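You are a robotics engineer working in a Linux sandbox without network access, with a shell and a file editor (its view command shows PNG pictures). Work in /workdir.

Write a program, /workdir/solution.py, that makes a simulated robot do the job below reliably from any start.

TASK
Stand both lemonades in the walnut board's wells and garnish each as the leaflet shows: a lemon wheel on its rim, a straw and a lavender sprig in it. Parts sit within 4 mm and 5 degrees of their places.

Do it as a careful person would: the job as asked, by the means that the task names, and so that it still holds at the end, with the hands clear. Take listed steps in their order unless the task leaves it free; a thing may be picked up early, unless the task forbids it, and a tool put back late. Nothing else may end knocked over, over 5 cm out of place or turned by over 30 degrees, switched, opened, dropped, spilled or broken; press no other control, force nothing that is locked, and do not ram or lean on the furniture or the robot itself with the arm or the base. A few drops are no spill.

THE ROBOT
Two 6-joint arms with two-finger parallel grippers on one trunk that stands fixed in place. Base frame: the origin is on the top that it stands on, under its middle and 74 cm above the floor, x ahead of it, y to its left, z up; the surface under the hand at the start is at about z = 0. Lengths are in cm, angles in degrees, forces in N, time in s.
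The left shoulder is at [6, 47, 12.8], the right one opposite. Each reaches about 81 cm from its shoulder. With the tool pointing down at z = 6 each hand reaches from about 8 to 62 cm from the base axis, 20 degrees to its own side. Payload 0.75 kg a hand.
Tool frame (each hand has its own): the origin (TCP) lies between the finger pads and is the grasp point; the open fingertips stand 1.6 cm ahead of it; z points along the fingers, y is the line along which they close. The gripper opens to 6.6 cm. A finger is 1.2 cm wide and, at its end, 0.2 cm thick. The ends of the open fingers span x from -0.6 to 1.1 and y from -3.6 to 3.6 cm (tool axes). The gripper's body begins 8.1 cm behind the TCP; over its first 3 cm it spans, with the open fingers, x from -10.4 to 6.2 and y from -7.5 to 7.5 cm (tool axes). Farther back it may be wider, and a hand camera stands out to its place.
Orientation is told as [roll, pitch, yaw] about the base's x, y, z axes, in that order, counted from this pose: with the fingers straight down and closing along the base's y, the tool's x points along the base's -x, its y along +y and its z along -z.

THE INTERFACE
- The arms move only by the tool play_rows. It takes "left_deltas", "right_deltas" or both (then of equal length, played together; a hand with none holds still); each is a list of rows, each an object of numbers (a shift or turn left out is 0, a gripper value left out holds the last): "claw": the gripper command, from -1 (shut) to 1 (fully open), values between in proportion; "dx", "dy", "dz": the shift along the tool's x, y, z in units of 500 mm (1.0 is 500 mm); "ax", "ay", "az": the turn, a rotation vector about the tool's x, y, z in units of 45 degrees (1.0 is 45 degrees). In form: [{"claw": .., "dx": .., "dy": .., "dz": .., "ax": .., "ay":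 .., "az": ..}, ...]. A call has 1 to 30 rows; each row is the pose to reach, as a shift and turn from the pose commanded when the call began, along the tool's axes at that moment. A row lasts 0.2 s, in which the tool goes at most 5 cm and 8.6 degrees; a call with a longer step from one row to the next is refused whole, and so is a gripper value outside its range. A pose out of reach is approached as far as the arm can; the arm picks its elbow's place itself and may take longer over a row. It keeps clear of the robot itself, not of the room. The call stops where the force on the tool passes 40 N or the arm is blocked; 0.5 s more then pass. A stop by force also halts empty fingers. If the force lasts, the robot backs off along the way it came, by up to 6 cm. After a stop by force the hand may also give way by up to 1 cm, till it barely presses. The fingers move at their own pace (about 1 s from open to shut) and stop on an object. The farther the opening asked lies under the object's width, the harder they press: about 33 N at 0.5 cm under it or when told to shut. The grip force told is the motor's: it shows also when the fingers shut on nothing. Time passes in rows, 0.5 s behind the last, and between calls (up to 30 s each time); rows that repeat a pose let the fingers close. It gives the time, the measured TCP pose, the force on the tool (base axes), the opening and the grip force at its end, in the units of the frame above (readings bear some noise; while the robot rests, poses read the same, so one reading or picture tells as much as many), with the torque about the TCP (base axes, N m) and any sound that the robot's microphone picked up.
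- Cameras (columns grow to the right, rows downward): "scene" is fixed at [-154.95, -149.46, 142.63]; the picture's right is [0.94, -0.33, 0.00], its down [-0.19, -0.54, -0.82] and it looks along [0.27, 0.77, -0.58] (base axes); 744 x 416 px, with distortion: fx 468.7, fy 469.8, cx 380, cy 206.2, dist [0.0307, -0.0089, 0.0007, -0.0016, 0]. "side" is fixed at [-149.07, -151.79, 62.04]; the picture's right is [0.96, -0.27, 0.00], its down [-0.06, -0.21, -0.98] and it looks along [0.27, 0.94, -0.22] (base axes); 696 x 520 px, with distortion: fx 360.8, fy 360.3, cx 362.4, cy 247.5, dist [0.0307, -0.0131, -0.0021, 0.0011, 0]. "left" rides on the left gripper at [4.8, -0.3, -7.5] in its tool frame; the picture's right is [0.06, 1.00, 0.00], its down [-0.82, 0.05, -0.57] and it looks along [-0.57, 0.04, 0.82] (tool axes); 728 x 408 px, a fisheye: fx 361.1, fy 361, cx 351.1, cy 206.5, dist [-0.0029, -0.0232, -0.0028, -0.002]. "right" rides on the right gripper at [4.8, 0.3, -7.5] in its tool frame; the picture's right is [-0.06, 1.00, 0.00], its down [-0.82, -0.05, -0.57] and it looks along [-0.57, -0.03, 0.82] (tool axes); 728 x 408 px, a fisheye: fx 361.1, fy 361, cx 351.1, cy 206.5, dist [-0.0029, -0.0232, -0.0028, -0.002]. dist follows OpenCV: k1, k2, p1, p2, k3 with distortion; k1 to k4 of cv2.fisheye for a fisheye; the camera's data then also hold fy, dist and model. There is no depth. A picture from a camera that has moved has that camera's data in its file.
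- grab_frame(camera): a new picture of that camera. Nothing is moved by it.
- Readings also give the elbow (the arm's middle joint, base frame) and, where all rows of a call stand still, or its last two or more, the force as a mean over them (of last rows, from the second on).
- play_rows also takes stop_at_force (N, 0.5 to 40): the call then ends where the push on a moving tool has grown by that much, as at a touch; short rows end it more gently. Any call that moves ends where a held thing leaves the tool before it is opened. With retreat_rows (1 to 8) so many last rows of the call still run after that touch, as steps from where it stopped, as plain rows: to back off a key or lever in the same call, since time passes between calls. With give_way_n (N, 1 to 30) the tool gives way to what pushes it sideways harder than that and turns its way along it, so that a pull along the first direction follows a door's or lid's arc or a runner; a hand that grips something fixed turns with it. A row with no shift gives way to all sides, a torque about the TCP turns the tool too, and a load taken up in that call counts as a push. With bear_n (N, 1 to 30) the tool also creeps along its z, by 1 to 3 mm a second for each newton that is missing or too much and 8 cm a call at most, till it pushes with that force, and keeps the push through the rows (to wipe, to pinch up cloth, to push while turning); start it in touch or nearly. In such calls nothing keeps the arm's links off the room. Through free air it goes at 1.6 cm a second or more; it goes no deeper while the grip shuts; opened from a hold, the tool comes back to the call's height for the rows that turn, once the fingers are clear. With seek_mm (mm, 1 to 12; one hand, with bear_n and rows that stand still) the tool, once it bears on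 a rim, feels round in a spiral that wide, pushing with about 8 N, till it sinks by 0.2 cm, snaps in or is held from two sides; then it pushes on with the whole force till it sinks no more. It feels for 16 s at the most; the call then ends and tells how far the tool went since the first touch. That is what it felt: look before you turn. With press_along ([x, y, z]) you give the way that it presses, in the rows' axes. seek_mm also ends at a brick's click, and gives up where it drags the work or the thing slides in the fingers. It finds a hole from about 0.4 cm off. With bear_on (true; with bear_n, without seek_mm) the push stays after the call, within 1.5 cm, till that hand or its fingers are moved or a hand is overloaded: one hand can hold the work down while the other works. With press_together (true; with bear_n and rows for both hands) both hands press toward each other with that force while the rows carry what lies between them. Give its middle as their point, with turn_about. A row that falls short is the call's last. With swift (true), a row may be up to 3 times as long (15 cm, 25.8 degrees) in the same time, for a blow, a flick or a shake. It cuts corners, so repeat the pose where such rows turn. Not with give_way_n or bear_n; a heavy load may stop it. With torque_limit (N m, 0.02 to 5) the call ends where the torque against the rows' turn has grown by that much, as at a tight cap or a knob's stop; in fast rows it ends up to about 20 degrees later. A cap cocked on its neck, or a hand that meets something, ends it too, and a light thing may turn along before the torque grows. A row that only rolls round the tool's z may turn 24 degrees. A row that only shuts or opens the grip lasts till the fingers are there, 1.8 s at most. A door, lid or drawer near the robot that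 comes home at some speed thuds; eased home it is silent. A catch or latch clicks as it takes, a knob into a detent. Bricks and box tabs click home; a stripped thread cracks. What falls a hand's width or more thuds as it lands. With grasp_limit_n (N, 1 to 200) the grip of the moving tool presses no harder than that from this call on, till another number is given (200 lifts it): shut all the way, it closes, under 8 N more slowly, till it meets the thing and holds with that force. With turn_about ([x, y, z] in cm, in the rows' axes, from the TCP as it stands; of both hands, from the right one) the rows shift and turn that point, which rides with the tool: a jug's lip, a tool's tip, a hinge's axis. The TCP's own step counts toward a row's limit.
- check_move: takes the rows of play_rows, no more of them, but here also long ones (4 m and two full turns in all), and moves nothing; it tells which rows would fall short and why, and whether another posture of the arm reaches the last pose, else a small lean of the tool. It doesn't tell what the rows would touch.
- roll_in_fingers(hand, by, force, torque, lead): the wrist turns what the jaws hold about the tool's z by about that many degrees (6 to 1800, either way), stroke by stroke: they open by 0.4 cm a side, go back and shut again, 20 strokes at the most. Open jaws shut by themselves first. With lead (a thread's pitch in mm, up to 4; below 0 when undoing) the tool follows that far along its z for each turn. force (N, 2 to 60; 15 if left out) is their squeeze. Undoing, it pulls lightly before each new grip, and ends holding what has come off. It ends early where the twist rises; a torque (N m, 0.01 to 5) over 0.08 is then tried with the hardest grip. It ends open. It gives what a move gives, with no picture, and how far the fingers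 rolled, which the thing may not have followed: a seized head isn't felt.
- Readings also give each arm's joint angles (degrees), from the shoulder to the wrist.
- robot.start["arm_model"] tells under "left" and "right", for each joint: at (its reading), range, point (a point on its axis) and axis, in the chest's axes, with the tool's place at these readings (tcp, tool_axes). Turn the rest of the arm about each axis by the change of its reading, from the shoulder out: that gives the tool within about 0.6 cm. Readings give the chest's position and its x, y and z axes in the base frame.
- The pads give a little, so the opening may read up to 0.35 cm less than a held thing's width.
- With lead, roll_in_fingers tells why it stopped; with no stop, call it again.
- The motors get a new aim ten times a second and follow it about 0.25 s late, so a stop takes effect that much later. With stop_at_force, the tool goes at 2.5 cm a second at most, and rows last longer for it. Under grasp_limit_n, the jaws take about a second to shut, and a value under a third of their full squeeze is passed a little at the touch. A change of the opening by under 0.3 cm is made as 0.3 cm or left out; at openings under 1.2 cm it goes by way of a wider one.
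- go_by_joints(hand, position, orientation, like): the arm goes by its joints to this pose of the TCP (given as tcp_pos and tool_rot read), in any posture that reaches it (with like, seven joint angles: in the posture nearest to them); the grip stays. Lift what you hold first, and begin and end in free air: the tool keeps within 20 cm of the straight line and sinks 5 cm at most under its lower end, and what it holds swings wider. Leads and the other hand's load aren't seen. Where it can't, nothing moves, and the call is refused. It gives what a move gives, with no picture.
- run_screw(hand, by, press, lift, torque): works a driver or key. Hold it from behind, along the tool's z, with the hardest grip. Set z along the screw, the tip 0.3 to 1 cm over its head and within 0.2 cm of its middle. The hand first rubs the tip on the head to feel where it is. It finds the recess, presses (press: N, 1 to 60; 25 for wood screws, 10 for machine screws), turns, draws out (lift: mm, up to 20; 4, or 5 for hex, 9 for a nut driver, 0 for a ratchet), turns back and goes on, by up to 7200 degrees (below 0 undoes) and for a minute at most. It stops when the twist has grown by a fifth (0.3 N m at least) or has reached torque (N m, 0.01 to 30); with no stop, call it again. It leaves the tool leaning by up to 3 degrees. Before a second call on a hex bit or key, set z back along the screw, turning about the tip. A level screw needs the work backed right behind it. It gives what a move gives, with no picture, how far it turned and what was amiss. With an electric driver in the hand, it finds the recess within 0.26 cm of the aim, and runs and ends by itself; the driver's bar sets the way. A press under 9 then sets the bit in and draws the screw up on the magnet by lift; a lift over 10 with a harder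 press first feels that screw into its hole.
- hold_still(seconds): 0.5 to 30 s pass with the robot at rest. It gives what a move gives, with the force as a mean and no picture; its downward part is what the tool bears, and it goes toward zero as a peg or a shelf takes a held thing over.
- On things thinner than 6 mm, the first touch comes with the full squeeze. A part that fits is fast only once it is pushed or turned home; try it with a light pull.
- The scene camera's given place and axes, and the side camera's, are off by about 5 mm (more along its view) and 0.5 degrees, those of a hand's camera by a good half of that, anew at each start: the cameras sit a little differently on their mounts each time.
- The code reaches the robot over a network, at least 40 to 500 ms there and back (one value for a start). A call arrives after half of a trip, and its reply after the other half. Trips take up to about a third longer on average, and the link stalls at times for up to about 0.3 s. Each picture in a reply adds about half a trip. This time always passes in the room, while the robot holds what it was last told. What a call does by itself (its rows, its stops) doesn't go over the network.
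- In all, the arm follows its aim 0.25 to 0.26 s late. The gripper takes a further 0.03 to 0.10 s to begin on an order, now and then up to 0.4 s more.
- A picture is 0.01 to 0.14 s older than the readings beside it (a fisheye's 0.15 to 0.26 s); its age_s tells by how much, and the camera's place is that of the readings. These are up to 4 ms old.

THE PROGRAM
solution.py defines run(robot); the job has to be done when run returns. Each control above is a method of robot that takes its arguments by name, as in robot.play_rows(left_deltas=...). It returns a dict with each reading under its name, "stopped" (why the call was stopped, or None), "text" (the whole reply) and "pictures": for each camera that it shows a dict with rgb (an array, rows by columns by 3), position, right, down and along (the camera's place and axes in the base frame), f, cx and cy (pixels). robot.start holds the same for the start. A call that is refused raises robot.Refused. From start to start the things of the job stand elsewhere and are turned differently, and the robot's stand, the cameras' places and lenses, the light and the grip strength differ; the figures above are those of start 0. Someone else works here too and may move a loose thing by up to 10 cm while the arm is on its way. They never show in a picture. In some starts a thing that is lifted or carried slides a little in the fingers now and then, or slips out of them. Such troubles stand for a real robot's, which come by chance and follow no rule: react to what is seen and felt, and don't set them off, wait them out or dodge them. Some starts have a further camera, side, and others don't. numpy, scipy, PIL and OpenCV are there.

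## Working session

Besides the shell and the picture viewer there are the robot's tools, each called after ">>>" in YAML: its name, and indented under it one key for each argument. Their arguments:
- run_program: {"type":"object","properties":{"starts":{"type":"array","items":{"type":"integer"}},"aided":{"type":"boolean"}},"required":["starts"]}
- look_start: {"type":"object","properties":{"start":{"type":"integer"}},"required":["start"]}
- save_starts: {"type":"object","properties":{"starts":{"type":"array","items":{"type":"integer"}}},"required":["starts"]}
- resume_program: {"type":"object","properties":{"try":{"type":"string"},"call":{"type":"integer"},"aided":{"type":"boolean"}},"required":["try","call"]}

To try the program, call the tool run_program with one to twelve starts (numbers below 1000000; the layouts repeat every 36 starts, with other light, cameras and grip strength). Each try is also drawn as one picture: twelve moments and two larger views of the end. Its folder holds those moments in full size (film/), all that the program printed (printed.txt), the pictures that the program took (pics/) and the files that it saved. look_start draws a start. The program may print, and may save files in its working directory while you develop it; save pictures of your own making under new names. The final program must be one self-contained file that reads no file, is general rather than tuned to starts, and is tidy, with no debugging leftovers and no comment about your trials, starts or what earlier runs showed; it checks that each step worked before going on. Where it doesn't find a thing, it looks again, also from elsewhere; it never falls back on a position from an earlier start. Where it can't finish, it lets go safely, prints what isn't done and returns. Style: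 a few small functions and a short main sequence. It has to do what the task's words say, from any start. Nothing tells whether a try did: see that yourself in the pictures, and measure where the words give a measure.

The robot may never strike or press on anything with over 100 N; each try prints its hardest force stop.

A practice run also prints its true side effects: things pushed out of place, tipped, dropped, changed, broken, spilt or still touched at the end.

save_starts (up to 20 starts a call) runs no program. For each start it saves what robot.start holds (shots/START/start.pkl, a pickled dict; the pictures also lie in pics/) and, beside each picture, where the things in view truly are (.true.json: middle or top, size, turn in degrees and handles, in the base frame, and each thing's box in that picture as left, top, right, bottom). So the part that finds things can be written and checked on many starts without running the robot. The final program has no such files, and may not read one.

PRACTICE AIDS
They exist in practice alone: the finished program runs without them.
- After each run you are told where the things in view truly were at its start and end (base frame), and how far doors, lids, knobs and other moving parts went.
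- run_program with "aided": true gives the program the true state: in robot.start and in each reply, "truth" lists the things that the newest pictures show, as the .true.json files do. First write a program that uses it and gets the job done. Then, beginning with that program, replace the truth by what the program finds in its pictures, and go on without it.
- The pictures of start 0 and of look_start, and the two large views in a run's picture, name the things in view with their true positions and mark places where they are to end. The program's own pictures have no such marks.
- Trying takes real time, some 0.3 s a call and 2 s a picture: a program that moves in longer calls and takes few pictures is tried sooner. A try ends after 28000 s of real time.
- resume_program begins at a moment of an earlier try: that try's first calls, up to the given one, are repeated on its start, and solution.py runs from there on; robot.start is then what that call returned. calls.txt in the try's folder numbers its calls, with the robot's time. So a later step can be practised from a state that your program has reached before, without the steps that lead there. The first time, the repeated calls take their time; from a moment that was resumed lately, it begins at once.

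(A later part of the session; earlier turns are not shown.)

```bash
cd /workdir && sed -n 1,420p solution.py
```

```text
"""Two garnished lemonades on the walnut board.

Both arms first calibrate themselves on the board with their hand cameras. The left arm then
stands the glasses in the wells, the right arm sets the lemon wheels and the straws, and the left
arm adds the lavender. Every step is aimed by sight and checked afterwards; a part that is not in
its place is taken up and set again, by whichever arm gets at it best.

Lengths are in cm and angles in degrees. A pose is [x, y, z, yaw, pitch, tilt] of the TCP: the
fingers point down, lean by pitch toward the heading yaw, and by tilt to its left.
"""
from collections import Counter
from copy import copy
from itertools import product
from types import SimpleNamespace

import cv2
import numpy as np
from scipy.ndimage import gaussian_filter, gaussian_filter1d, map_coordinates, maximum_filter1d
from scipy.optimize import least_squares
from scipy.spatial.transform import Rotation

X, Y, Z = np.eye(3)
DOWN = np.diag([-1.0, 1.0, -1.0])
SIDE = {"left": 1, "right": -1}
UPPER_ARM, FOREARM, HAND, KINK = 30.594, 30.0, 19.97, 11.31
JOINT_LOW = np.array([-170, -100, 16, -165, 22, -168])
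JOINT_HIGH = np.array([170, 66, 165, 165, 122, 168])
OPEN = 6.6
FRICTION = np.array([0.17, 0.5, 0.5, 0.15, 0.13, 0.15])  # half of each joint's dead band


class Trouble(Exception):
    """A step cannot be done as planned."""


class Missing(Trouble):
    """A thing is not where it ought to be."""


class Slipped(Trouble):
    """A thing has left an arm's fingers."""

    def __init__(self, arm, thing):
        super().__init__(f"the {thing.NAME} has slipped out of the fingers")
        self.arm, self.thing = arm, thing


# ---------------------------------------------------------------- geometry

def unit(v):
    return v / (np.linalg.norm(v, axis=-1, keepdims=True) + 1e-12)


def dot(a, b):
    return np.sum(a * b, -1)


def turn(vector):
    """Rotation matrices for rotation vectors in degrees."""
    return Rotation.from_rotvec(np.radians(vector)).as_matrix()


def turned_by(R):
    return np.degrees(Rotation.from_matrix(R).as_rotvec())


def about(axis, angle):
    """Rotation matrices for turns about a unit axis."""
    angle, K = np.radians(angle), np.cross(np.eye(3), axis)
    return np.eye(3) + np.multiply.outer(np.sin(angle), K) + np.multiply.outer(1 - np.cos(angle), K @ K)


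def swing(a, b):
    """The least turn from one unit vector to another."""
    return turn(unit(np.cross(a, b)) * angle_between(a, b))


def angle_between(a, b):
    return np.degrees(np.arctan2(np.linalg.norm(np.cross(a, b), axis=-1), dot(a, b)))


def heading(angle):
    return about(Z, angle) @ X


def bearing(v):
    return np.degrees(np.arctan2(v[..., 1], v[..., 0]))


def wrap(angle, middle=0.0, period=360.0):
    return (angle - middle + period / 2) % period - period / 2 + middle


def ring(n):
    return heading(np.arange(n) * 360.0 / n)


def axes_of(pose):
    """The tool's axes at a pose, as columns."""
    return about(Z, pose[..., 3]) @ about(Y, -pose[..., 4]) @ about(X, pose[..., 5]) @ DOWN


def pose_of(hand, p, R):
    yaw, pitch, tilt = Rotation.from_matrix(R @ DOWN).as_euler("ZYX", degrees=True).T
    return np.concatenate([p, np.stack([wrap(yaw, -65 * SIDE[hand]), -pitch, tilt], -1)], -1)


def shifted(poses, by):
    return poses + np.concatenate([by, 0 * by], -1)


def backed(poses, distance):
    """Poses drawn back along the fingers."""
    return shifted(poses, -distance * axes_of(poses)[..., 2])


def shoulder(hand):
    return np.array([6.0, 47.0 * SIDE[hand], 12.8])


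def forward(hand, q):
    """TCP, tool axes, elbow and wrist for joint angles."""
    s, (q1, q2, q3, q4, q5, q6) = SIDE[hand], np.moveaxis(q, -1, 0)
    waist = about(Z, -s * q1)
    elbow = shoulder(hand) + UPPER_ARM * (waist @ about(Y, q2 + KINK))[..., 2]
    fore = waist @ about(Y, q2 + q3)
    wrist = elbow + FOREARM * fore[..., 2]
    R = fore @ about(Z, -s * q4) @ about(Y, q5) @ about(Z, -s * q6)
    return wrist + HAND * R[..., 2], R, elbow, wrist


def inverse(hand, p, R):
    """Joint angles for a TCP and tool axes; out of reach, the elbow comes out past its limit."""
    s, w = SIDE[hand], p - HAND * R[..., 2] - shoulder(hand)
    d = np.linalg.norm(w, axis=-1)
    lean = np.degrees(np.arccos(w[..., 2] / d))
    up, down = (np.degrees(np.arccos(np.clip((a * a + d * d - b * b) / (2 * a * d), -1, 1)))
                for a, b in ((UPPER_ARM, FOREARM), (FOREARM, UPPER_ARM)))
    fore = about(Z, bearing(w)) @ about(Y, lean + down)
    W = np.swapaxes(fore, -1, -2) @ R
    q4 = np.degrees(np.arctan2(W[..., 1, 2], W[..., 0, 2]))
    q5 = np.degrees(np.arccos(np.clip(W[..., 2, 2], -1, 1)))
    q6 = np.degrees(np.arctan2(W[..., 2, 1], -W[..., 2, 0]))
    return np.stack([-s * bearing(w), lean - up - KINK, up + down + KINK, -s * q4, q5, -s * q6], -1)


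class Camera:
    """A fisheye picture and where it was taken from."""

    def __init__(self, picture, p, R):
        self.picture, self.p, self.R = picture, p, R
        self.focal = np.array([picture["f"], picture["fy"]])
        self.middle = np.array([picture["cx"], picture["cy"]])
        self.size = np.array(picture["rgb"].shape[1::-1])

    def stretch(self, angle):
        return np.polyval(np.r_[self.picture["dist"][::-1], 1], np.minimum(angle, 1.25) ** 2)

    def pixels(self, points):
        v = (points - self.p) @ self.R
        angle = np.arctan2(np.hypot(v[..., 0], v[..., 1]), v[..., 2])
        return unit(v[..., :2]) * (angle * self.stretch(angle))[..., None] * self.focal + self.middle

    def rays(self, pixels):
        m = (pixels - self.middle) / self.focal
        angle = radius = np.linalg.norm(m, axis=-1, keepdims=True)
        for _ in range(8):
            angle = radius / self.stretch(angle)
        return np.concatenate([unit(m) * np.sin(angle), np.cos(angle)], -1) @ self.R.T

    def holds(self, pixels, margin=3):
        return np.all((pixels > margin) & (pixels < self.size - 1 - margin), -1)


# ---------------------------------------------------------------- pictures

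# A finger in tool axes, y counted from its pad: the edges that the hand's camera sees, and its hull.
FINGER_EDGES = np.array([[1.71, 2.17, -2.78], [0.86, 0.03, 1.70], [-0.13, -0.01, 1.58], [-2.42, 0.64, -4.70]])
FINGER_HULL = np.vstack([FINGER_EDGES, [[2.3, 2.7, -5.0], [2.15, 2.65, -3.5], [2.15, 0.6, -3.5], [1.8, 3.2, -6.5],
                                        [-2.9, 0.7, -6.2], [-2.0, 3.4, -7.0], [1.5, 0.6, -7.0]]])
# Hues as ranges of log(red / green) and of log(green / blue) in white light.
HUES = {"walnut": (0.12, 0.55, 0.05, 0.5), "lemon": (-0.1, 0.25, 0.55, 3.0), "copper": (0.32, 0.9, 0.3, 1.3),
        "drink": (0.18, 1.0, -1.0, -0.15), "bloom": (-0.05, 0.32, -1.0, -0.15), "leaf": (-0.6, -0.03, 0.08, 0.9)}


def finger_points(points, gap):
    """Points of both fingers at an opening."""
    return ((points + Y * gap / 2) * np.array([[[1, 1, 1]], [[1, -1, 1]]])).reshape(-1, 3)


def sample(image, pixels):
    return map_coordinates(image, [pixels[..., 1], pixels[..., 0]], order=1, mode="nearest")


class View(Camera):
    """A hand camera's picture with its colour maps and the part of it that the fingers leave free."""
    lag = np.zeros(6)  # how far the thing to be measured was off its present pose when the picture was taken

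    def __init__(self, picture, tool, mount, gap):
        super().__init__(picture, *mount)
        hidden = np.zeros(self.size[::-1], np.uint8)
        for hull in finger_points(FINGER_HULL, gap).reshape(2, -1, 3):
            pixels = self.pixels(np.linspace(hull[:, None], hull[None], 5).reshape(-1, 3))
            cv2.fillConvexPoly(hidden, cv2.convexHull(pixels.astype(np.int32)), 1)
        self.free = 1 - cv2.dilate(hidden, np.ones((7, 7)))
        self.tool, self.gap, self.p, self.R = tool, gap, tool[0] + tool[1] @ mount[0], tool[1] @ mount[1]
        rgb = picture["rgb"].astype(np.float32) + 6
        grey = (rgb.min(2) > 80) & (rgb.max(2) < np.minimum(255, 1.35 * rgb.min(2)))
        if grey.sum() > 500:
            rgb /= np.median(rgb[grey] / rgb[grey].mean(1, keepdims=True), 0)
        red, green, blue = np.log(cv2.GaussianBlur(rgb, (0, 0), 0.7)).transpose(2, 0, 1)
        zest = cv2.GaussianBlur(rgb[..., 1] - rgb[..., 2] - 0.8 * np.abs(rgb[..., 0] - 1.1 * rgb[..., 1]), (0, 0), 0.7)
        self.maps = {"light": np.log(rgb.mean(2)), "blue": rgb[..., 2] / 255, "red": red - green, "yellow": green - blue,
                     "zest": zest / 255}

    def at(self, name, pixels):
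        if name in self.maps:
            return sample(self.maps[name], pixels)
        red, yellow = self.at("red", pixels), self.at("yellow", pixels)
        if name == "warm":
            return red + yellow
        limits = HUES[name]
        inside = np.min([red - limits[0], limits[1] - red, yellow - limits[2], limits[3] - yellow], 0)
        return np.clip(0.5 + inside / 0.1, 0, 1)

    def shows(self, pixels):
        return self.holds(pixels) & (sample(self.free, pixels) > 0)

    def moved(self, change):
        """This view with the camera shifted and turned about the TCP."""
        other, D, (p, R) = copy(self), turn(change[3:]), self.tool
        other.tool, other.p, other.R = (p + change[:3], D @ R), p + change[:3] + D @ (self.p - p), D @ self.R
        return other


def probe(view, thing, curve, steps):
    """Look across one curve of a thing's outline.

    Gives, for its points in view: where they are, how their pixels move across the curve with them,
    the curve's normals in the picture, and how much each step along these looks like the edge.
    """
    points, along, outward, response = curve
    points = thing.place(points)
    shown = view.shows(view.pixels(points))
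    points, along, outward = points[shown], along[shown] @ thing.R.T, outward[shown] @ thing.R.T
    pixels = view.pixels(points)
    slopes = (view.pixels(points[:, None] + 0.01 * np.eye(3)) - pixels[:, None]) / 0.01
    normals = unit(np.einsum("ni,nij->nj", along, slopes))[:, ::-1] * [1, -1]
    normals *= np.sign(np.einsum("ni,nij,nj->n", outward, slopes, normals))[:, None]
    slopes = dot(slopes, normals[:, None])

    def spots(offset):
        return pixels[:, None] + (steps + offset)[..., None] * normals[:, None]

    strength = response(lambda name, d=0: view.at(name, spots(d)), np.linalg.norm(slopes, axis=1, keepdims=True))
    return points, slopes, normals, np.maximum(strength, 0) * view.shows(spots(0))


def find_edges(view, thing, reach):
    """Seek a thing's outline in a picture, within reach of where it ought to be.

    Gives the outline's points in view, their slopes, how many pixels outward their edges lie
    (nan where there is none), and the number of each point's curve.
    """
    steps = np.linspace(-1, 1, 49) * max(2.5, reach * view.focal[0] / np.linalg.norm(thing.p - view.p))
    parts = [probe(view, thing, curve, steps) for curve in thing.outline(thing.local(view.p))]
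    points, slopes, normals, strength = map(np.concatenate, zip(*parts))
    strength = gaussian_filter1d(strength, max(0.5, 0.4 / (steps[1] - steps[0])), axis=1)
    crests = np.sqrt(np.minimum(strength, 4)) * (strength > 1) * (strength == maximum_filter1d(strength, 3, axis=1))
    crests[:, [0, -1]] = 0
    shifts = (np.linspace(0, 1, 9)[:, None, None] * ring(32)[:, :2]).reshape(-1, 2)
    index = np.rint((normals @ shifts.T + 1) * 24).astype(int)
    votes = np.take_along_axis(gaussian_filter1d(crests, 2.5, axis=1), index, 1).sum(0) * (1 - 0.3 * dot(shifts, shifts))
    crests *= np.exp(-((np.arange(49) - index[:, [np.argmax(votes)]]) / 14) ** 2)
    gaps = np.where(crests.max(1) > 0.05, steps[np.argmax(crests, 1)], np.nan)
    return points, slopes, gaps, np.repeat(range(len(parts)), [len(part[0]) for part in parts])


def spread(shift, angle):
    """How far something may be off its pose: along x, y and z, then about them."""
    return np.r_[np.broadcast_to(shift, 3), np.broadcast_to(angle, 3)] + 1e-4


FIXED, STRAY = spread(0, 0), spread(0.15, 0.25)  # a view to go by, and one from another posture


def measure(views, things, spreads, reaches=(0.8, 0.4, 0.15, 0.08)):
    """Shift and turn views and things, within their spreads, till the outlines lie on the pictures' edges.

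    The result has the moved views and things, their covariance, and for each view and thing how many
    points of the outline are in view (shown) and how many lie on an edge (hits).
    """
    n, spreads = len(views), np.concatenate(spreads)
    x = np.zeros(len(spreads))
    for reach in reaches:
        moved = [item.moved(change) for item, change in zip([*views, *things], x.reshape(-1, 6))]
        rows, notes = [], []
        for i, j in product(range(n), range(n, len(moved))):
            points, slopes, gaps, curves = find_edges(moved[i], moved[j].moved(moved[i].lag * (j == n)), reach)
            row = np.zeros((len(points), len(moved), 6))
            for k, centre, sign in ((i, moved[i].tool[0], -1), (j, moved[j].p, 1)):
                row[:, k] = sign * np.c_[slopes, np.radians(np.cross(points - centre, slopes))]
            pair, scale = i * len(things) + j - n, np.linalg.norm(slopes, axis=1)
            rows.append(row.reshape(len(points), len(x)))
            notes.append(np.c_[gaps, np.hypot(0.4, moved[j].FUZZ * scale), 0.2 * reach * scale, 10 * pair + curves])
        gaps, error, slack, curves = np.vstack(notes).T
        found, pairs = ~np.isnan(gaps), (curves // 10).astype(int)
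        step, covariance, misses = solve(np.vstack(rows)[found], gaps[found], error[found], slack[found],
                                         curves[found], x, spreads)
        x = x + step
    moved = [item.moved(change) for item, change in zip([*views, *things], x.reshape(-1, 6))]
    shown, hits = (np.bincount(chosen, minlength=n * len(things)).reshape(n, -1)
                   for chosen in (pairs, pairs[found][np.abs(misses) < 2 * error[found]]))
    return SimpleNamespace(views=moved[:n], things=moved[n:], covariance=covariance, shown=shown, hits=hits)


def quality(fit, thing=0, views=slice(None)):
    """About the share of a thing's outline that a measurement found in some of its views."""
    return fit.hits[views, thing].sum() / (fit.shown[views, thing].sum() + 30)


def solve(slopes, gaps, error, slack, curves, x, spreads):
    """One robust step of measure. Blur and glare may make each curve as a whole seem a little wider or thinner."""
    member = curves[:, None] == np.unique(curves)
    A, prior = np.c_[slopes, member], np.r_[spreads, np.full(member.shape[1], 0.5)] ** -2
    x, misses = np.pad(x, (0, member.shape[1])), np.zeros(len(gaps))
    trust = 1 / (error ** 2 * np.maximum(1, member @ member.sum(0) / 20))
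    for _ in range(6):
        weight = trust / (1 + (misses / np.maximum(error, slack)) ** 2) ** 1.5
        covariance = np.linalg.inv(A.T * weight @ A + np.diag(prior))
        step = covariance @ (A.T @ (weight * gaps) - prior * x)
        misses = gaps - A @ step
    return step[:len(spreads)], covariance[:len(spreads), :len(spreads)], misses


def grid(low, high, step):
    return np.stack(np.meshgrid(*(np.arange(a, b, step) for a, b in zip(low, high)), indexing="ij"), -1)


def peaks(score, cells, count, apart):
    """The best cells of a score, no two of them close together."""
    score, cells, best = score.ravel().copy(), cells.reshape(score.size, -1), []
    while len(best) < count and score.max() > 0:
        best.append(cells[np.argmax(score)])
        score[np.linalg.norm(cells[:, :2] - best[-1][:2], axis=1) < apart] = 0
    return best


# ---------------------------------------------------------------- things
# An outline is a list of curves: points, tangents, outward normals, and a function that tells how much a
# spot looks like that edge (1 and more: enough). It gets at(map, pixels outward) and the pixels to a cm.

def rise(at, name, offset=0.0):
    """How much a map grows outward."""
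    return at(name, offset + 0.8) - at(name, offset - 0.8)


def trough(at, name, half):
    """How much lower a map is in a stripe of some half width than on both sides of it."""
    return np.minimum(rise(at, name, half), -rise(at, name, -half))


def prism(eye, rim, normals, up, low, high, count=5):
    """The outline of a prism as an eye sees it."""
    facing, parts = dot(eye - rim, normals) > 0, []
    for height, out in ((low, -up), (high, up)):
        edge = facing != (dot(eye - height * up, out) > 0)
        parts.append((rim[edge] + height * up, np.cross(up, normals[edge]), np.where(facing[:, None], out, normals)[edge]))
    for i in np.flatnonzero(facing != np.roll(facing, 1)):
        parts.append(line(rim[i] + low * up, rim[i] + high * up, normals[i], count))
    return joined(parts)


def line(a, b, outward, count):
    return np.linspace(a, b, count + 2)[1:-1], np.tile(b - a, (count, 1)), np.tile(outward, (count, 1))


def joined(parts):
    return tuple(map(np.concatenate, zip(*parts)))


def column(low, high, radius, step):
    """Balls [x, y, z, radius] along the z axis."""
    heights = np.linspace(low + radius, high - radius, int(np.ceil((high - low - 2 * radius) / step)) + 1)
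    return np.c_[np.outer(heights, Z), np.full(len(heights), radius)]


class Thing:
    """A thing at a pose. Its p is the point by which it is gripped, GRIP above the origin of its shape.

    To find it: its HUE shows over the heights CORE, with RADIUS; at the start p is REST high, it is turned
    like one of TURNS and known to within SPREAD. A picture of it should show its MARKS. BALLS fill it.
    To take it: the HAND, opened WIDE, leans by one of PITCHES and TILTS, comes from one of SPINS, at their HARMS,
    shuts toward GAP with FORCE, lifts it by LIFT and carries it at PACE; it is then known to within HELD, but may
    slide down by SLIDES. To set it: SEAT is the place of its origin (outward, back, up) from the middle of a glass's
    foot; the hand comes from one of SIDES, at their COSTS, halts at STAGES off that place and lets go DROP above it;
    it is then known to within LOOSE, and has to be within LEEWAY.
    """
    GRIP, FUZZ, TURNS, HELD, LOOSE = 0.0, 0.025, [np.eye(3)], spread(0.6, 3), spread(0.6, 3)
    WIDE, FORCE, PACE, TILTS, SLIDES, HARMS, COSTS = 3.0, 200, 2.0, [0], [0], 0, 0
    SPINS = SIDES = np.arange(0, 360, 6)

    def __init__(self, p, R):
        self.p, self.R = p, R

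    def place(self, points):
        return self.p + (points - self.GRIP * Z) @ self.R.T

    def local(self, points):
        return (points - self.p) @ self.R + self.GRIP * Z

    def moved(self, change):
        return type(self)(self.p + change[:3], turn(change[3:]) @ self.R)

    def slid(self, up):
        return type(self)(self.p + up * self.R[:, 2], self.R)

    def carried(self, p, R):
        return type(self)(p + R @ self.p, R @ self.R)
```

```bash
cd /workdir && sed -n 421,860p solution.py
```

```text
    def seen_from(self, p, R):
        return type(self)(R.T @ (self.p - p), R.T @ self.R)

    def balls(self):
        return self.place(self.BALLS[:, :3]), self.BALLS[:, 3]

    def marks(self):
        return self.MARKS

    def stand(self):
        """What it stands in at the start, as [x, y, radius, bottom, top]."""
        return np.r_[self.p[:2], 0, 0, 0]

    def slumped(self, glass):
        """Other poses in which it may come to rest at a glass."""
        return []


class Fingers(Thing):
    """The open fingers, in tool axes."""

    def outline(self, eye):
        edges = zip(FINGER_EDGES, FINGER_EDGES[1:], (X, -Y, -Y), (14, 6, 16))
        curve = map(finger_points, joined(line(*edge) for edge in edges), (OPEN, 0, 0))
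        return [(*curve, lambda at, cm: 18 * rise(at, "blue") * (at("blue", -4) < 0.35))]


class Board(Thing):
    """The board, with its x toward the left well."""
    HALF, CORNER, TOP, FLOOR, WELLS, WELL_RADIUS = np.array([12.5, 6.0]), 2.58, 1.7, 0.8, np.outer([6, -6], X), 2.73
    BALLS = np.array([[x, y, -1.3, 3.0] for x in np.linspace(-9.8, 9.8, 6) for y in (-3.3, 0, 3.3)])
    MARKS = np.array([[x, y, 1.7] for x in (-12, 0, 12) for y in (-5.5, 5.5)])

    def rim(self, count):
        points = ring(count)[:, :2] * self.HALF
        points /= np.abs(points / self.HALF).max(1, keepdims=True)
        core = np.clip(points, self.CORNER - self.HALF, self.HALF - self.CORNER)
        normals = np.c_[unit(points - core), np.zeros(count)]
        return np.c_[core, np.zeros(count)] + self.CORNER * normals, normals

    def outline(self, eye):
        def edge(at, cm):
            wood = np.maximum(at("warm", -2.5), at("warm", -4.5)) - at("warm", 3) > 0.1
            return 22 * rise(at, "blue") * wood * (at("blue", 3) > 0.25)

        def well_edge(at, cm):
            return 11 * rise(at, "light") * (at("red", 2.5) > 0.1) * (at("red", -4) > 0.1) * (at("yellow", -4) > 0)

        curves = [(*prism(eye, *self.rim(140), Z, 0, self.TOP, 1), edge)]
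        for well in self.WELLS:
            far = ring(40)[dot(ring(40), unit(well - eye)) > 0.15]
            curves.append((well + self.TOP * Z + self.WELL_RADIUS * far, np.cross(Z, far), far, well_edge))
        return curves


class Glass(Thing):
    NAME, HUE, CORE, RADIUS, REST = "glass", "drink", (6, 11), 2.0, 11.5
    GRIP, HEIGHT, LEVEL, RIM = 11.5, 15.0, 11.15, 2.8
    BALLS, SPREAD = column(0, 15, 2.9, 2), spread((1, 1, 0.3), 0.2)
    MARKS = np.vstack([np.outer([0.5, 7], Z), 2.8 * ring(4) + 15 * Z])
    HAND, WIDE, PITCHES, GAP, LIFT, PACE, SLIDES = "left", OPEN, (30, 22, 38, 46), 4.9, 4.5, 1.0, (0, 1.3, 2.6)
    SEAT, STAGES, DROP, LEEWAY = (0, 0, 0), np.outer([4.6, 1.2, 0.35], Z), -0.1, (0.6, 0.6, 0.5)

    def outline(self, eye):
        def rim(at, cm):
            outer, inner = (side * rise(at, "light", side * np.maximum(0.8, 0.09 * cm)) for side in (1, -1))
            return 9 * np.minimum(np.abs(outer), np.abs(inner)) * (outer * inner > 0)

        def wall(at, cm):
            beyond = np.max([np.hypot(6 * rise(at, "light", d), 16 * rise(at, "yellow", d)) for d in (2.5, 4)], 0)
            step = 16 * np.maximum(rise(at, "yellow"), 0) + 6 * np.abs(rise(at, "light"))
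            return step * (at("yellow", 2.5) > -0.05) - 0.7 * beyond

        points, along, outward = prism(eye, 2.6 * ring(36), ring(36), Z, 0, self.LEVEL, 14)
        points[:, :2] *= np.interp(points[:, 2:], [0, 10.5, self.LEVEL], [2.47, 2.7, 2.5]) / 2.6
        top = self.HEIGHT * Z + self.RIM * ring(60)
        return [(top, np.cross(Z, ring(60)), ring(60), rim), (points, along, outward, wall)]


class Wheel(Thing):
    """A lemon wheel about its middle, with y across its faces and the slit downward.

    It is soft, and a light grip shuts in steps. From the opening POISE the first step holds it without crushing it.
    """
    NAME, HUE, CORE, RADIUS, REST = "lemon wheel", "lemon", (0.6, 2.2), 0.8, 4.9
    GRIP, TURNS, TILTS = 1.7, about(Z, np.array([-60, 0, 60])), (0, -8, 8, -15, 15)
    HELD, LOOSE = spread(0.6, 0.8), spread(0.6, (0.8, 0.8, 5))
    SPINS = SIDES = np.array([0, 180])
    BALLS = np.array([[2 * np.cos(a), 0, 2 * np.sin(a), 0.5] for a in np.radians(np.arange(0, 360, 20))])
    SPREAD, MARKS = spread((1, 1, 0.3), (0.5, 0.5, 20)), np.array([[2.4, 0, 0], [-2.4, 0, 0], [0, 0, -2], [0, 0, 0]])
    HAND, PITCHES, POISE, FORCE, GAP, LIFT = "right", (35, 28, 42, 20, 50, 10, 58, 0), 0.795, 2, 0, 4.5
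    SEAT, STAGES, DROP, LEEWAY = (2.8, 0, 14.6), np.outer([5, 3.3, 0.5], Z), -0.05, (0.45, 0.3, 0.5)

    def stand(self):
        return np.r_[(self.p + 3.3 * self.R[:, 0] * np.sign(self.R[0, 0]))[:2], 4.8, 0, 3.6]

    def outline(self, eye):
        def edge(at, cm):
            return -35 * rise(at, "zest", -1) * (at("zest", -3) > np.maximum(0.09, at("zest", 2.5) / 0.6))

        normals = ring(60)[:, [0, 2, 1]]
        curve = prism(eye, 2.5 * normals, normals, Y, -0.35, 0.35)
        return [(*(part[(np.abs(curve[0][:, 0]) > 0.6) | (curve[0][:, 2] > 0)] for part in curve), edge)]


class Stick(Thing):
    """A thing that stays on its foot only if it is let go just so. Its risk weighs how far foot and top are off.

    In the fingers it is WATCHED at two heights; by how much more it drifts at one of them shows only beyond some BLUR.
    """
    PITCHES = 55, 48, 62, 40
    STAGES = np.array([(-5.4, 0, 4), (-5.4, 0, 0.6), (-5.4, 0, 15.5), (0, -0.5, 15.5), (0, -0.5, 1.7)])

    def sunk(self):
        """How much of its length is hidden in the drink, or in what it stands in."""
        foot = self.place(0 * Z)[2]
        return np.clip(((12.2 if foot > 1.4 else 7) - foot) / self.R[2, 2], 0, 12)

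    def marks(self):
        return self.MARKS[self.MARKS[:, 2] >= self.sunk()]

    def slumped(self, glass):
        foot = self.place(0 * Z)
        axes = unit(glass.place(2.3 * ring(12) + glass.HEIGHT * Z) - foot)
        return [type(self)(foot + self.GRIP * axis, swing(self.R[:, 2], axis) @ self.R) for axis in axes]


class Straw(Stick):
    NAME, HUE, CORE, RADIUS, REST = "straw", "copper", (7, 19.5), 0.3, 18.9
    GRIP, LENGTH, WATCHED, BLUR = 18.3, 20.0, (19, 14.8), np.inf
    BALLS, SPREAD, MARKS = column(0, 20, 0.45, 1), spread((1, 1, 0.3), 0.7), np.outer([0, 4, 8, 11, 14, 17], Z)
    HAND, GAP, LIFT = "right", 0.35, 6.5
    SEAT, DROP, LEEWAY = (-0.62, 0.64, 1.2), 0.45, (0.34, 0.32, 1.5)

    @staticmethod
    def risk(foot, top):
        return max(*np.abs(top) / (0.1, 0.1, 0.14), np.hypot(*(top - foot)[:2]) / 0.14)

    def bare(self):
        return BareStraw(self.p, self.R)

    def stand(self):
        return np.r_[self.p[:2], 4, 0, 5]

    def outline(self, eye):
        def edge(at, cm):
            return -8 * rise(at, "warm") * (at("red", -np.maximum(1.5, 0.15 * cm)) > 0.22)

        return [(*prism(eye, 0.4 * ring(16), ring(16), Z, self.sunk(), self.LENGTH, 40), edge)]


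class Sprig(Stick):
    """Its stem is too thin to stand on, so its head is leant on the straw's top.

    Their axes are TOUCH apart there, and at least SPAN at the foot. The head slides off unless foot, head and
    straw are in line. The fingers point along that line, to catch it if it does.
    The head bears a squeeze along its x or y, but not between the two.
    """
    NAME, HUE, CORE, RADIUS, REST = "lavender sprig", "bloom", (20.3, 21.9), 0.4, 20.5
    GRIP, LENGTH, WATCHED, BLUR = 21.6, 23.0, (21.2, 18.1), 0.033
    TOUCH, SPAN, FUZZ = 1.06, 1.7, 0.08
    TURNS, SIDES = about(Z, np.arange(0, 360, 60)) @ about(Y, 23) @ about(Z, -19), np.arange(216, 325, 6)
    HARMS, COSTS = (wrap(Thing.SPINS, 0, 90) / 6) ** 2, ((SIDES - 270) / 15) ** 2
    BALLS, SPREAD = np.vstack([column(0, 17.7, 0.3, 1), column(17.7, 23, 0.6, 1)]), spread((1, 1, 0.3), (3, 3, 25))
    MARKS = np.outer([0, 2, 7, 11, 15, 17, 19], Z)
    HAND, GAP, LIFT = "left", 0.75, 9.5
    SEAT, DROP, LEEWAY = (-0.68, -1.1, 1.2), 0.2, (0.55, 0.55, 1.5)

    @staticmethod
    def risk(foot, top):
        return max(*np.abs(top) / (0.1, 0.08, 0.12), abs(foot[1]) / 0.12, abs(1.5 * top[0] - foot[0]) / 0.08)

    def bare(self):
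        return BareStem(self.p, self.R)

    def stand(self):
        return np.r_[self.place(4.9 * Z)[:2], 2.8, 0, 7]

    def outline(self, eye):
        def head(at, cm):
            inside = np.mean([at("yellow", d * cm) for d in (-0.4, -0.2, 0, 0.2, 0.4)], 0)
            return 9 * (np.minimum(at("yellow", -0.75 * cm), at("yellow", 0.75 * cm)) - inside) * (inside < -0.08)

        def stem(at, cm):
            core = np.mean([at("leaf", d * cm) for d in (-0.24, -0.12, -0.06, 0, 0, 0.06, 0.12, 0.24)], 0)
            return 5 * core * (1 - np.minimum(at("leaf", -1.2 * cm), at("leaf", 1.2 * cm))) * (
                1 + np.clip(trough(at, "light", np.maximum(0.8, 0.12 * cm)), 0, 0.3))

        def end(at, cm):
            return 7 * (at("yellow", 0.25 * cm) - at("yellow", -0.25 * cm)) * (at("yellow", -0.25 * cm) < -0.1)

        side = unit(np.cross(Z, eye))
        ends = joined(line(z * Z - 0.3 * side, z * Z + 0.3 * side, s * Z, 3) for z, s in ((17.6, -1), (22.7, 1)))
        bloom, stalk = line(17.8 * Z, 22.6 * Z, side, 20), line(self.sunk() * Z, 17.6 * Z, side, 44)
        return [(*bloom, head), (*stalk, stem), (*ends, end)]


class BareStraw(Straw):
    """A straw that shows from end to end."""

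    def sunk(self):
        return 0


class BareStem(Sprig):
    """A sprig's stem that shows from end to end, with the board behind its foot."""
    FUZZ = 0.01

    def sunk(self):
        return 0

    def outline(self, eye):
        def stem(at, cm):
            half = np.maximum(0.8, 0.1 * cm)
            dark, green = np.maximum([trough(at, "light", half), trough(at, "red", half + 0.5)], 0)
            return 10 * dark * (at("red") < 0) + 40 * green

        def foot(at, cm):
            inside, outside = ([at("red", side * d) for d in (3, 5, 8)] for side in (-1, 1))
            return 20 * rise(at, "red") * (np.min(outside, 0) > np.max(inside, 0) + 0.05)

        side = unit(np.cross(Z, eye))
        return [(*line(0.2 * Z, 17.5 * Z, side, 100), stem), (*line(-0.07 * (Z + side), -0.07 * (Z - side), -Z, 3), foot)]


KINDS = Glass, Wheel, Straw, Sprig


def varied(views, point, count):
    """Some of the views, near to a point and from directions that differ."""
    sights = np.array([view.p - point for view in views]).reshape(-1, 3)
    apart, chosen = np.ones(len(views)), []
    for _ in range(min(count, len(views))):
        chosen.append(np.argmax(apart / np.linalg.norm(sights, axis=1)))
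        apart = np.minimum(apart, np.linalg.norm(unit(sights) - unit(sights[chosen[-1]]), axis=1))
    return [views[i] for i in chosen]


def spot(kind, views, low, high):
    """Things of a kind that stand between two corners, the surest first: where the views agree on their hue."""
    cells = grid(low, high, 0.4)
    heights = kind.REST - kind.GRIP + np.linspace(*kind.CORE, 5)
    points = np.dstack([cells, np.zeros(cells.shape[:2])])[:, :, None] + np.outer(heights, Z)
    votes = count = 0
    for view in views:
        pixels = view.pixels(points)
        shown = view.shows(pixels)
        votes, count = votes + np.mean(view.at(kind.HUE, pixels) * shown, -1), count + shown.mean(-1)
    score = gaussian_filter(np.maximum(votes / (count + 0.8) - 0.3, 0), kind.RADIUS / 0.8) - 0.02
    fits = []
    for cell in peaks(score, cells, 6, 4):
        p = np.r_[cell, kind.REST]
        near = varied([view for view in views if view.shows(view.pixels(p[None]))[0]], p, 6)
        if len(near) > 1:
            spreads = [STRAY] * len(near) + [kind.SPREAD]
            tries = [measure(near, [kind(p, R)], spreads, (1.5, 0.8, 0.4)) for R in kind.TURNS]
            fits.append(measure(near, max(tries, key=lambda fit: fit.hits.sum()).things, spreads))
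    return sorted(fits, key=quality, reverse=True)


def spot_board(view, count=3):
    """Likely poses of the board: a walnut patch of its shape on bright ground."""
    cells = grid((-10, -45), (50, 45), 0.5)
    pixels = view.pixels(np.dstack([cells, np.full(cells.shape[:2], 1.2)]))
    wood, shown = view.at("walnut", pixels), view.shows(pixels)
    bright = (view.at("blue", pixels) > 0.4) * (view.at("red", pixels) < 0.1)
    scores, turns = [], about(Z, np.arange(0, 180, 6))
    for R in turns:
        local = np.abs(grid((-17, -17), (17.1, 17.1), 0.5) @ R[:2, :2])
        inner, outer = (np.all(local < Board.HALF + margin, -1) * 1.0 for margin in (0, 3))
        scores.append(sum(cv2.filter2D(image * shown, -1, kernel, borderType=cv2.BORDER_CONSTANT) for image, kernel in
                          ((wood - 0.3 - 0.5 * bright, inner), (0.3 * bright - wood, outer - inner))))
    places = np.dstack([cells, np.argmax(scores, 0)])
    return [Board(np.r_[x, y, 0], turns[int(i)]) for x, y, i in peaks(np.max(scores, 0), places, count, 5)]


# ---------------------------------------------------------------- arms

# The hand as balls [x, y, z, radius] in tool axes; the fingers' y is counted from the pad.
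FINGER_BALLS = np.array([[0.3, 0.1, 1.1, 0.55], [0.3, 0.4, 0.1, 0.75], [0.2, 0.9, -1.2, 1.0], [0.8, 1.4, -2.7, 1.2],
                         [-0.9, 1.4, -2.7, 1.2], [1.0, 1.6, -4.6, 1.4], [-1.5, 1.6, -4.6, 1.4], [0.6, 2.0, -6.8, 1.8],
                         [-1.5, 2.0, -6.8, 1.8]])
BODY_BALLS = np.array([[-0.4, y, -10.6, 3.0] for y in (-5.2, -1.8, 1.8, 5.2)] + [
    [5.0, 0, -8.3, 1.6], [-8.0, 0, -10.6, 3.0], [-4.5, 0, -11.5, 2.6], [0, 0, -14.5, 4.0], [0, 0, -20, 3.6]])
# Prior spreads of an arm's calibration: six joint offsets, a shift, and a turn of the camera.
CALIBRATION_SPREAD = np.array([1.5, 1.2, 1.2, 3.5, 1.8, 3.5, 0.35, 0.35, 0.25, 0.2, 0.2, 0.2])


class Arm:
    """One arm: where it truly is, what its camera sees, and how to move it against its joints' friction."""

    def __init__(self, robot, hand):
        self.robot, self.hand = robot, hand
        self.calibration, self.slack = np.zeros(12), np.zeros(6)
        self.held = None  # in tool axes, turned about its z to suit the fingers
        self.spin = np.eye(3)  # turns it back to its own axes
        self.origin = None  # the poses above and at the place where it can be left
        self.read(robot.start)
        p, R = forward(hand, self.q)[:2]
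        self.picture = robot.start["pictures"][hand]
        axes = Rotation.from_matrix(np.array([self.picture[name] for name in ("right", "down", "along")], float).T)
        self.given_mount = self.mount = R.T @ (self.picture["position"] - p), R.T @ axes.as_matrix()

    def call(self, control, **arguments):
        try:
            return getattr(self.robot, control)(**arguments)
        except self.robot.Refused as refusal:
            raise Trouble(f"the {self.hand} arm refuses: {refusal}") from refusal

    def read(self, reply):
        R = Rotation.from_euler("xyz", reply[self.hand + "_tool_rot"], degrees=True).as_matrix() @ DOWN
        self.q = inverse(self.hand, np.array(reply[self.hand + "_tcp_pos"], float), R)
        self.gap, self.squeeze, self.reply = reply[self.hand + "_finger_gap"], reply[self.hand + "_gripper_force"], reply

    def true_tool(self, q, calibration=None):
        calibration = self.calibration if calibration is None else calibration
        p, R = forward(self.hand, q + calibration[:6])[:2]
        return p + calibration[6:9], R

    def true_mount(self, calibration=None):
        D = turn((self.calibration if calibration is None else calibration)[9:])
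        return 1.6 * Z + D @ (self.mount[0] - 1.6 * Z), D @ self.mount[1]

    @property
    def tool(self):
        return self.true_tool(self.q)

    @property
    def pose(self):
        return pose_of(self.hand, *self.tool)

    @property
    def homeward(self):
        return unit((shoulder(self.hand) - self.tool[0]) * [1, 1, 0])

    @property
    def upright_pitch(self):
        """The pitch at which the held thing is upright."""
        return np.degrees(np.arctan2(-self.held.R[0, 2], -self.held.R[2, 2]))

    def joints(self, poses):
        """The readings at which the tool truly has these poses."""
        return inverse(self.hand, poses[..., :3] - self.calibration[6:9], axes_of(poses)) - self.calibration[:6]

    def view_of(self, picture, q, gap):
        view = View(picture, self.true_tool(q), self.true_mount(), gap)
        view.q = q
        return view

    def look(self):
        self.read(self.call("hold_still", seconds=0.5))
        self.check_hold()
        return self.view_of(self.call("grab_frame", camera=self.hand)["pictures"][self.hand], self.q, self.gap)

    def check_hold(self):
        if self.held and (self.gap < 0.15 or self.squeeze < 0.8):
            thing, self.held = self.held.carried(*self.tool), None
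            raise Slipped(self, thing)

    def balls(self, poses, opened=0):
        """Centres and radii of balls that fill the arm, the hand and its load (or the hand opened so wide) at some poses."""
        load, sizes = self.held.balls() if self.held and not opened else (np.zeros((0, 3)), [])
        local = np.vstack([finger_points(FINGER_BALLS[:, :3], opened or self.gap), BODY_BALLS[:, :3], load])
        hand = poses[..., None, :3] + local @ np.swapaxes(axes_of(poses), -1, -2)
        elbow, wrist = forward(self.hand, self.joints(poses))[2:]
        links = [shoulder(self.hand) + t * (elbow - shoulder(self.hand)) for t in (0.8, 1)]
        links += [elbow + t * (wrist - elbow) for t in (0.2, 0.4, 0.6, 0.8)]
        radii = np.r_[np.tile(FINGER_BALLS[:, 3], 2), BODY_BALLS[:, 3], sizes, [3.2] * 6]
        return np.concatenate([hand, np.stack(links, -2)], -2), radii

    def rows(self, poses):
        """The rows through some poses. Each joint is led by its sag and its friction's dead band, and eased at the end."""
        slack, last, aims = self.slack, self.q, [self.q + FRICTION * self.slack]
        for q in self.joints(poses):
            slack, last = np.clip(slack + (q - last) / 0.05, -1, 1), q
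            aims.append(q + FRICTION * slack)
        aims = np.array(aims + [aims[-1], last])
        elbow, wrist = forward(self.hand, aims)[2:]
        aims[:, 1] -= 0.02 * np.linalg.norm((wrist - shoulder(self.hand))[:, :2], axis=1)
        aims[:, 2] -= 0.017 * np.linalg.norm((wrist - elbow)[:, :2], axis=1)
        p, R = forward(self.hand, aims)[:2]
        rows = np.c_[(p[1:] - p[0]) @ R[0] / 50, turned_by(R[0].T @ R[1:]) / 45]
        return {self.hand + "_deltas": [dict(zip(("dx", "dy", "dz", "ax", "ay", "az"), row)) for row in rows.tolist()]}

    def can_follow(self, corners):
        """Whether the robot keeps clear of itself on a way."""
        poses = polyline([self.pose, *corners], 1, 2)
        poses = poses[np.unique(np.linspace(1, len(poses) - 1, 28).astype(int))]
        return "meet the robot" not in self.call("check_move", **self.rows(poses))["text"]

    def play(self, poses):
        self.read(self.call("play_rows", **self.rows(poses)))
        self.slack = np.clip(0.4 * (self.joints(poses[-1]) - self.q) / FRICTION, -1, 1)
        self.check_hold()
        if self.reply["stopped"]:
            raise Trouble(f"the {self.hand} arm was stopped: {self.reply['stopped']}")
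        if np.linalg.norm(self.tool[0] - poses[-1, :3]) > (0.5 if "out of reach" in self.reply["text"] else 1.8):
            raise Trouble(f"the {self.hand} arm falls short of its aim")

    def move(self, *corners, step=2.5):
        """Go straight from corner to corner."""
        poses = polyline([self.pose, *corners], step, 2 * step)[1:]
        for part in np.array_split(poses, int(np.ceil(len(poses) / 27))):
            self.play(part)

    def settle(self, goal, within=0.1, tries=6, step=1.0):
        """Move to a pose and correct till the readings agree with it."""
        for _ in range(tries):
            self.move(goal, step=step)
            p, R = self.tool
            miss = turned_by(R @ axes_of(goal).T)
            if np.all(np.abs(p - goal[:3]) < within) and np.hypot(*miss[:2]) < 0.5 and abs(miss[2]) < 0.8:
                return

    def grip(self, *gaps, force=None):
        """Bring the fingers to one opening after another."""
        limit = {"grasp_limit_n": force} if force else {}
        rows = [{"claw": float(np.clip(2 * gap / OPEN - 1, -1, 1))} for gap in gaps for _ in range(4)]
        self.read(self.call("play_rows", **{self.hand + "_deltas": rows}, **limit))


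def polyline(corners, step, turn_step):
    """Poses along straight lines between corners, evenly spaced."""
    poses = [corners[0]]
    for a, b in zip(corners, corners[1:]):
        n = max(np.linalg.norm((b - a)[:3]) / step, turning(a, b) / turn_step, 1)
        poses += list(np.linspace(a, b, int(np.ceil(n)) + 1)[1:])
    return np.array(poses)


def turning(a, b):
    """An upper bound on the angle through which the tool turns from pose a to pose b."""
    yaw, pitch, tilt = np.moveaxis(np.abs(b - a)[..., 3:], -1, 0)
    lean = np.sin(np.radians(np.maximum(np.abs(a[..., 4]), np.abs(b[..., 4]))))
    return np.sqrt(yaw ** 2 + pitch ** 2 + tilt ** 2 + 2 * yaw * tilt * lean)


def fit_mount(arm, views):
    """Find where the camera sits on the hand, from the open fingers' edges in the mean of some pictures."""
    picture = dict(views[0].picture, rgb=np.mean([view.picture["rgb"] for view in views], 0))
```

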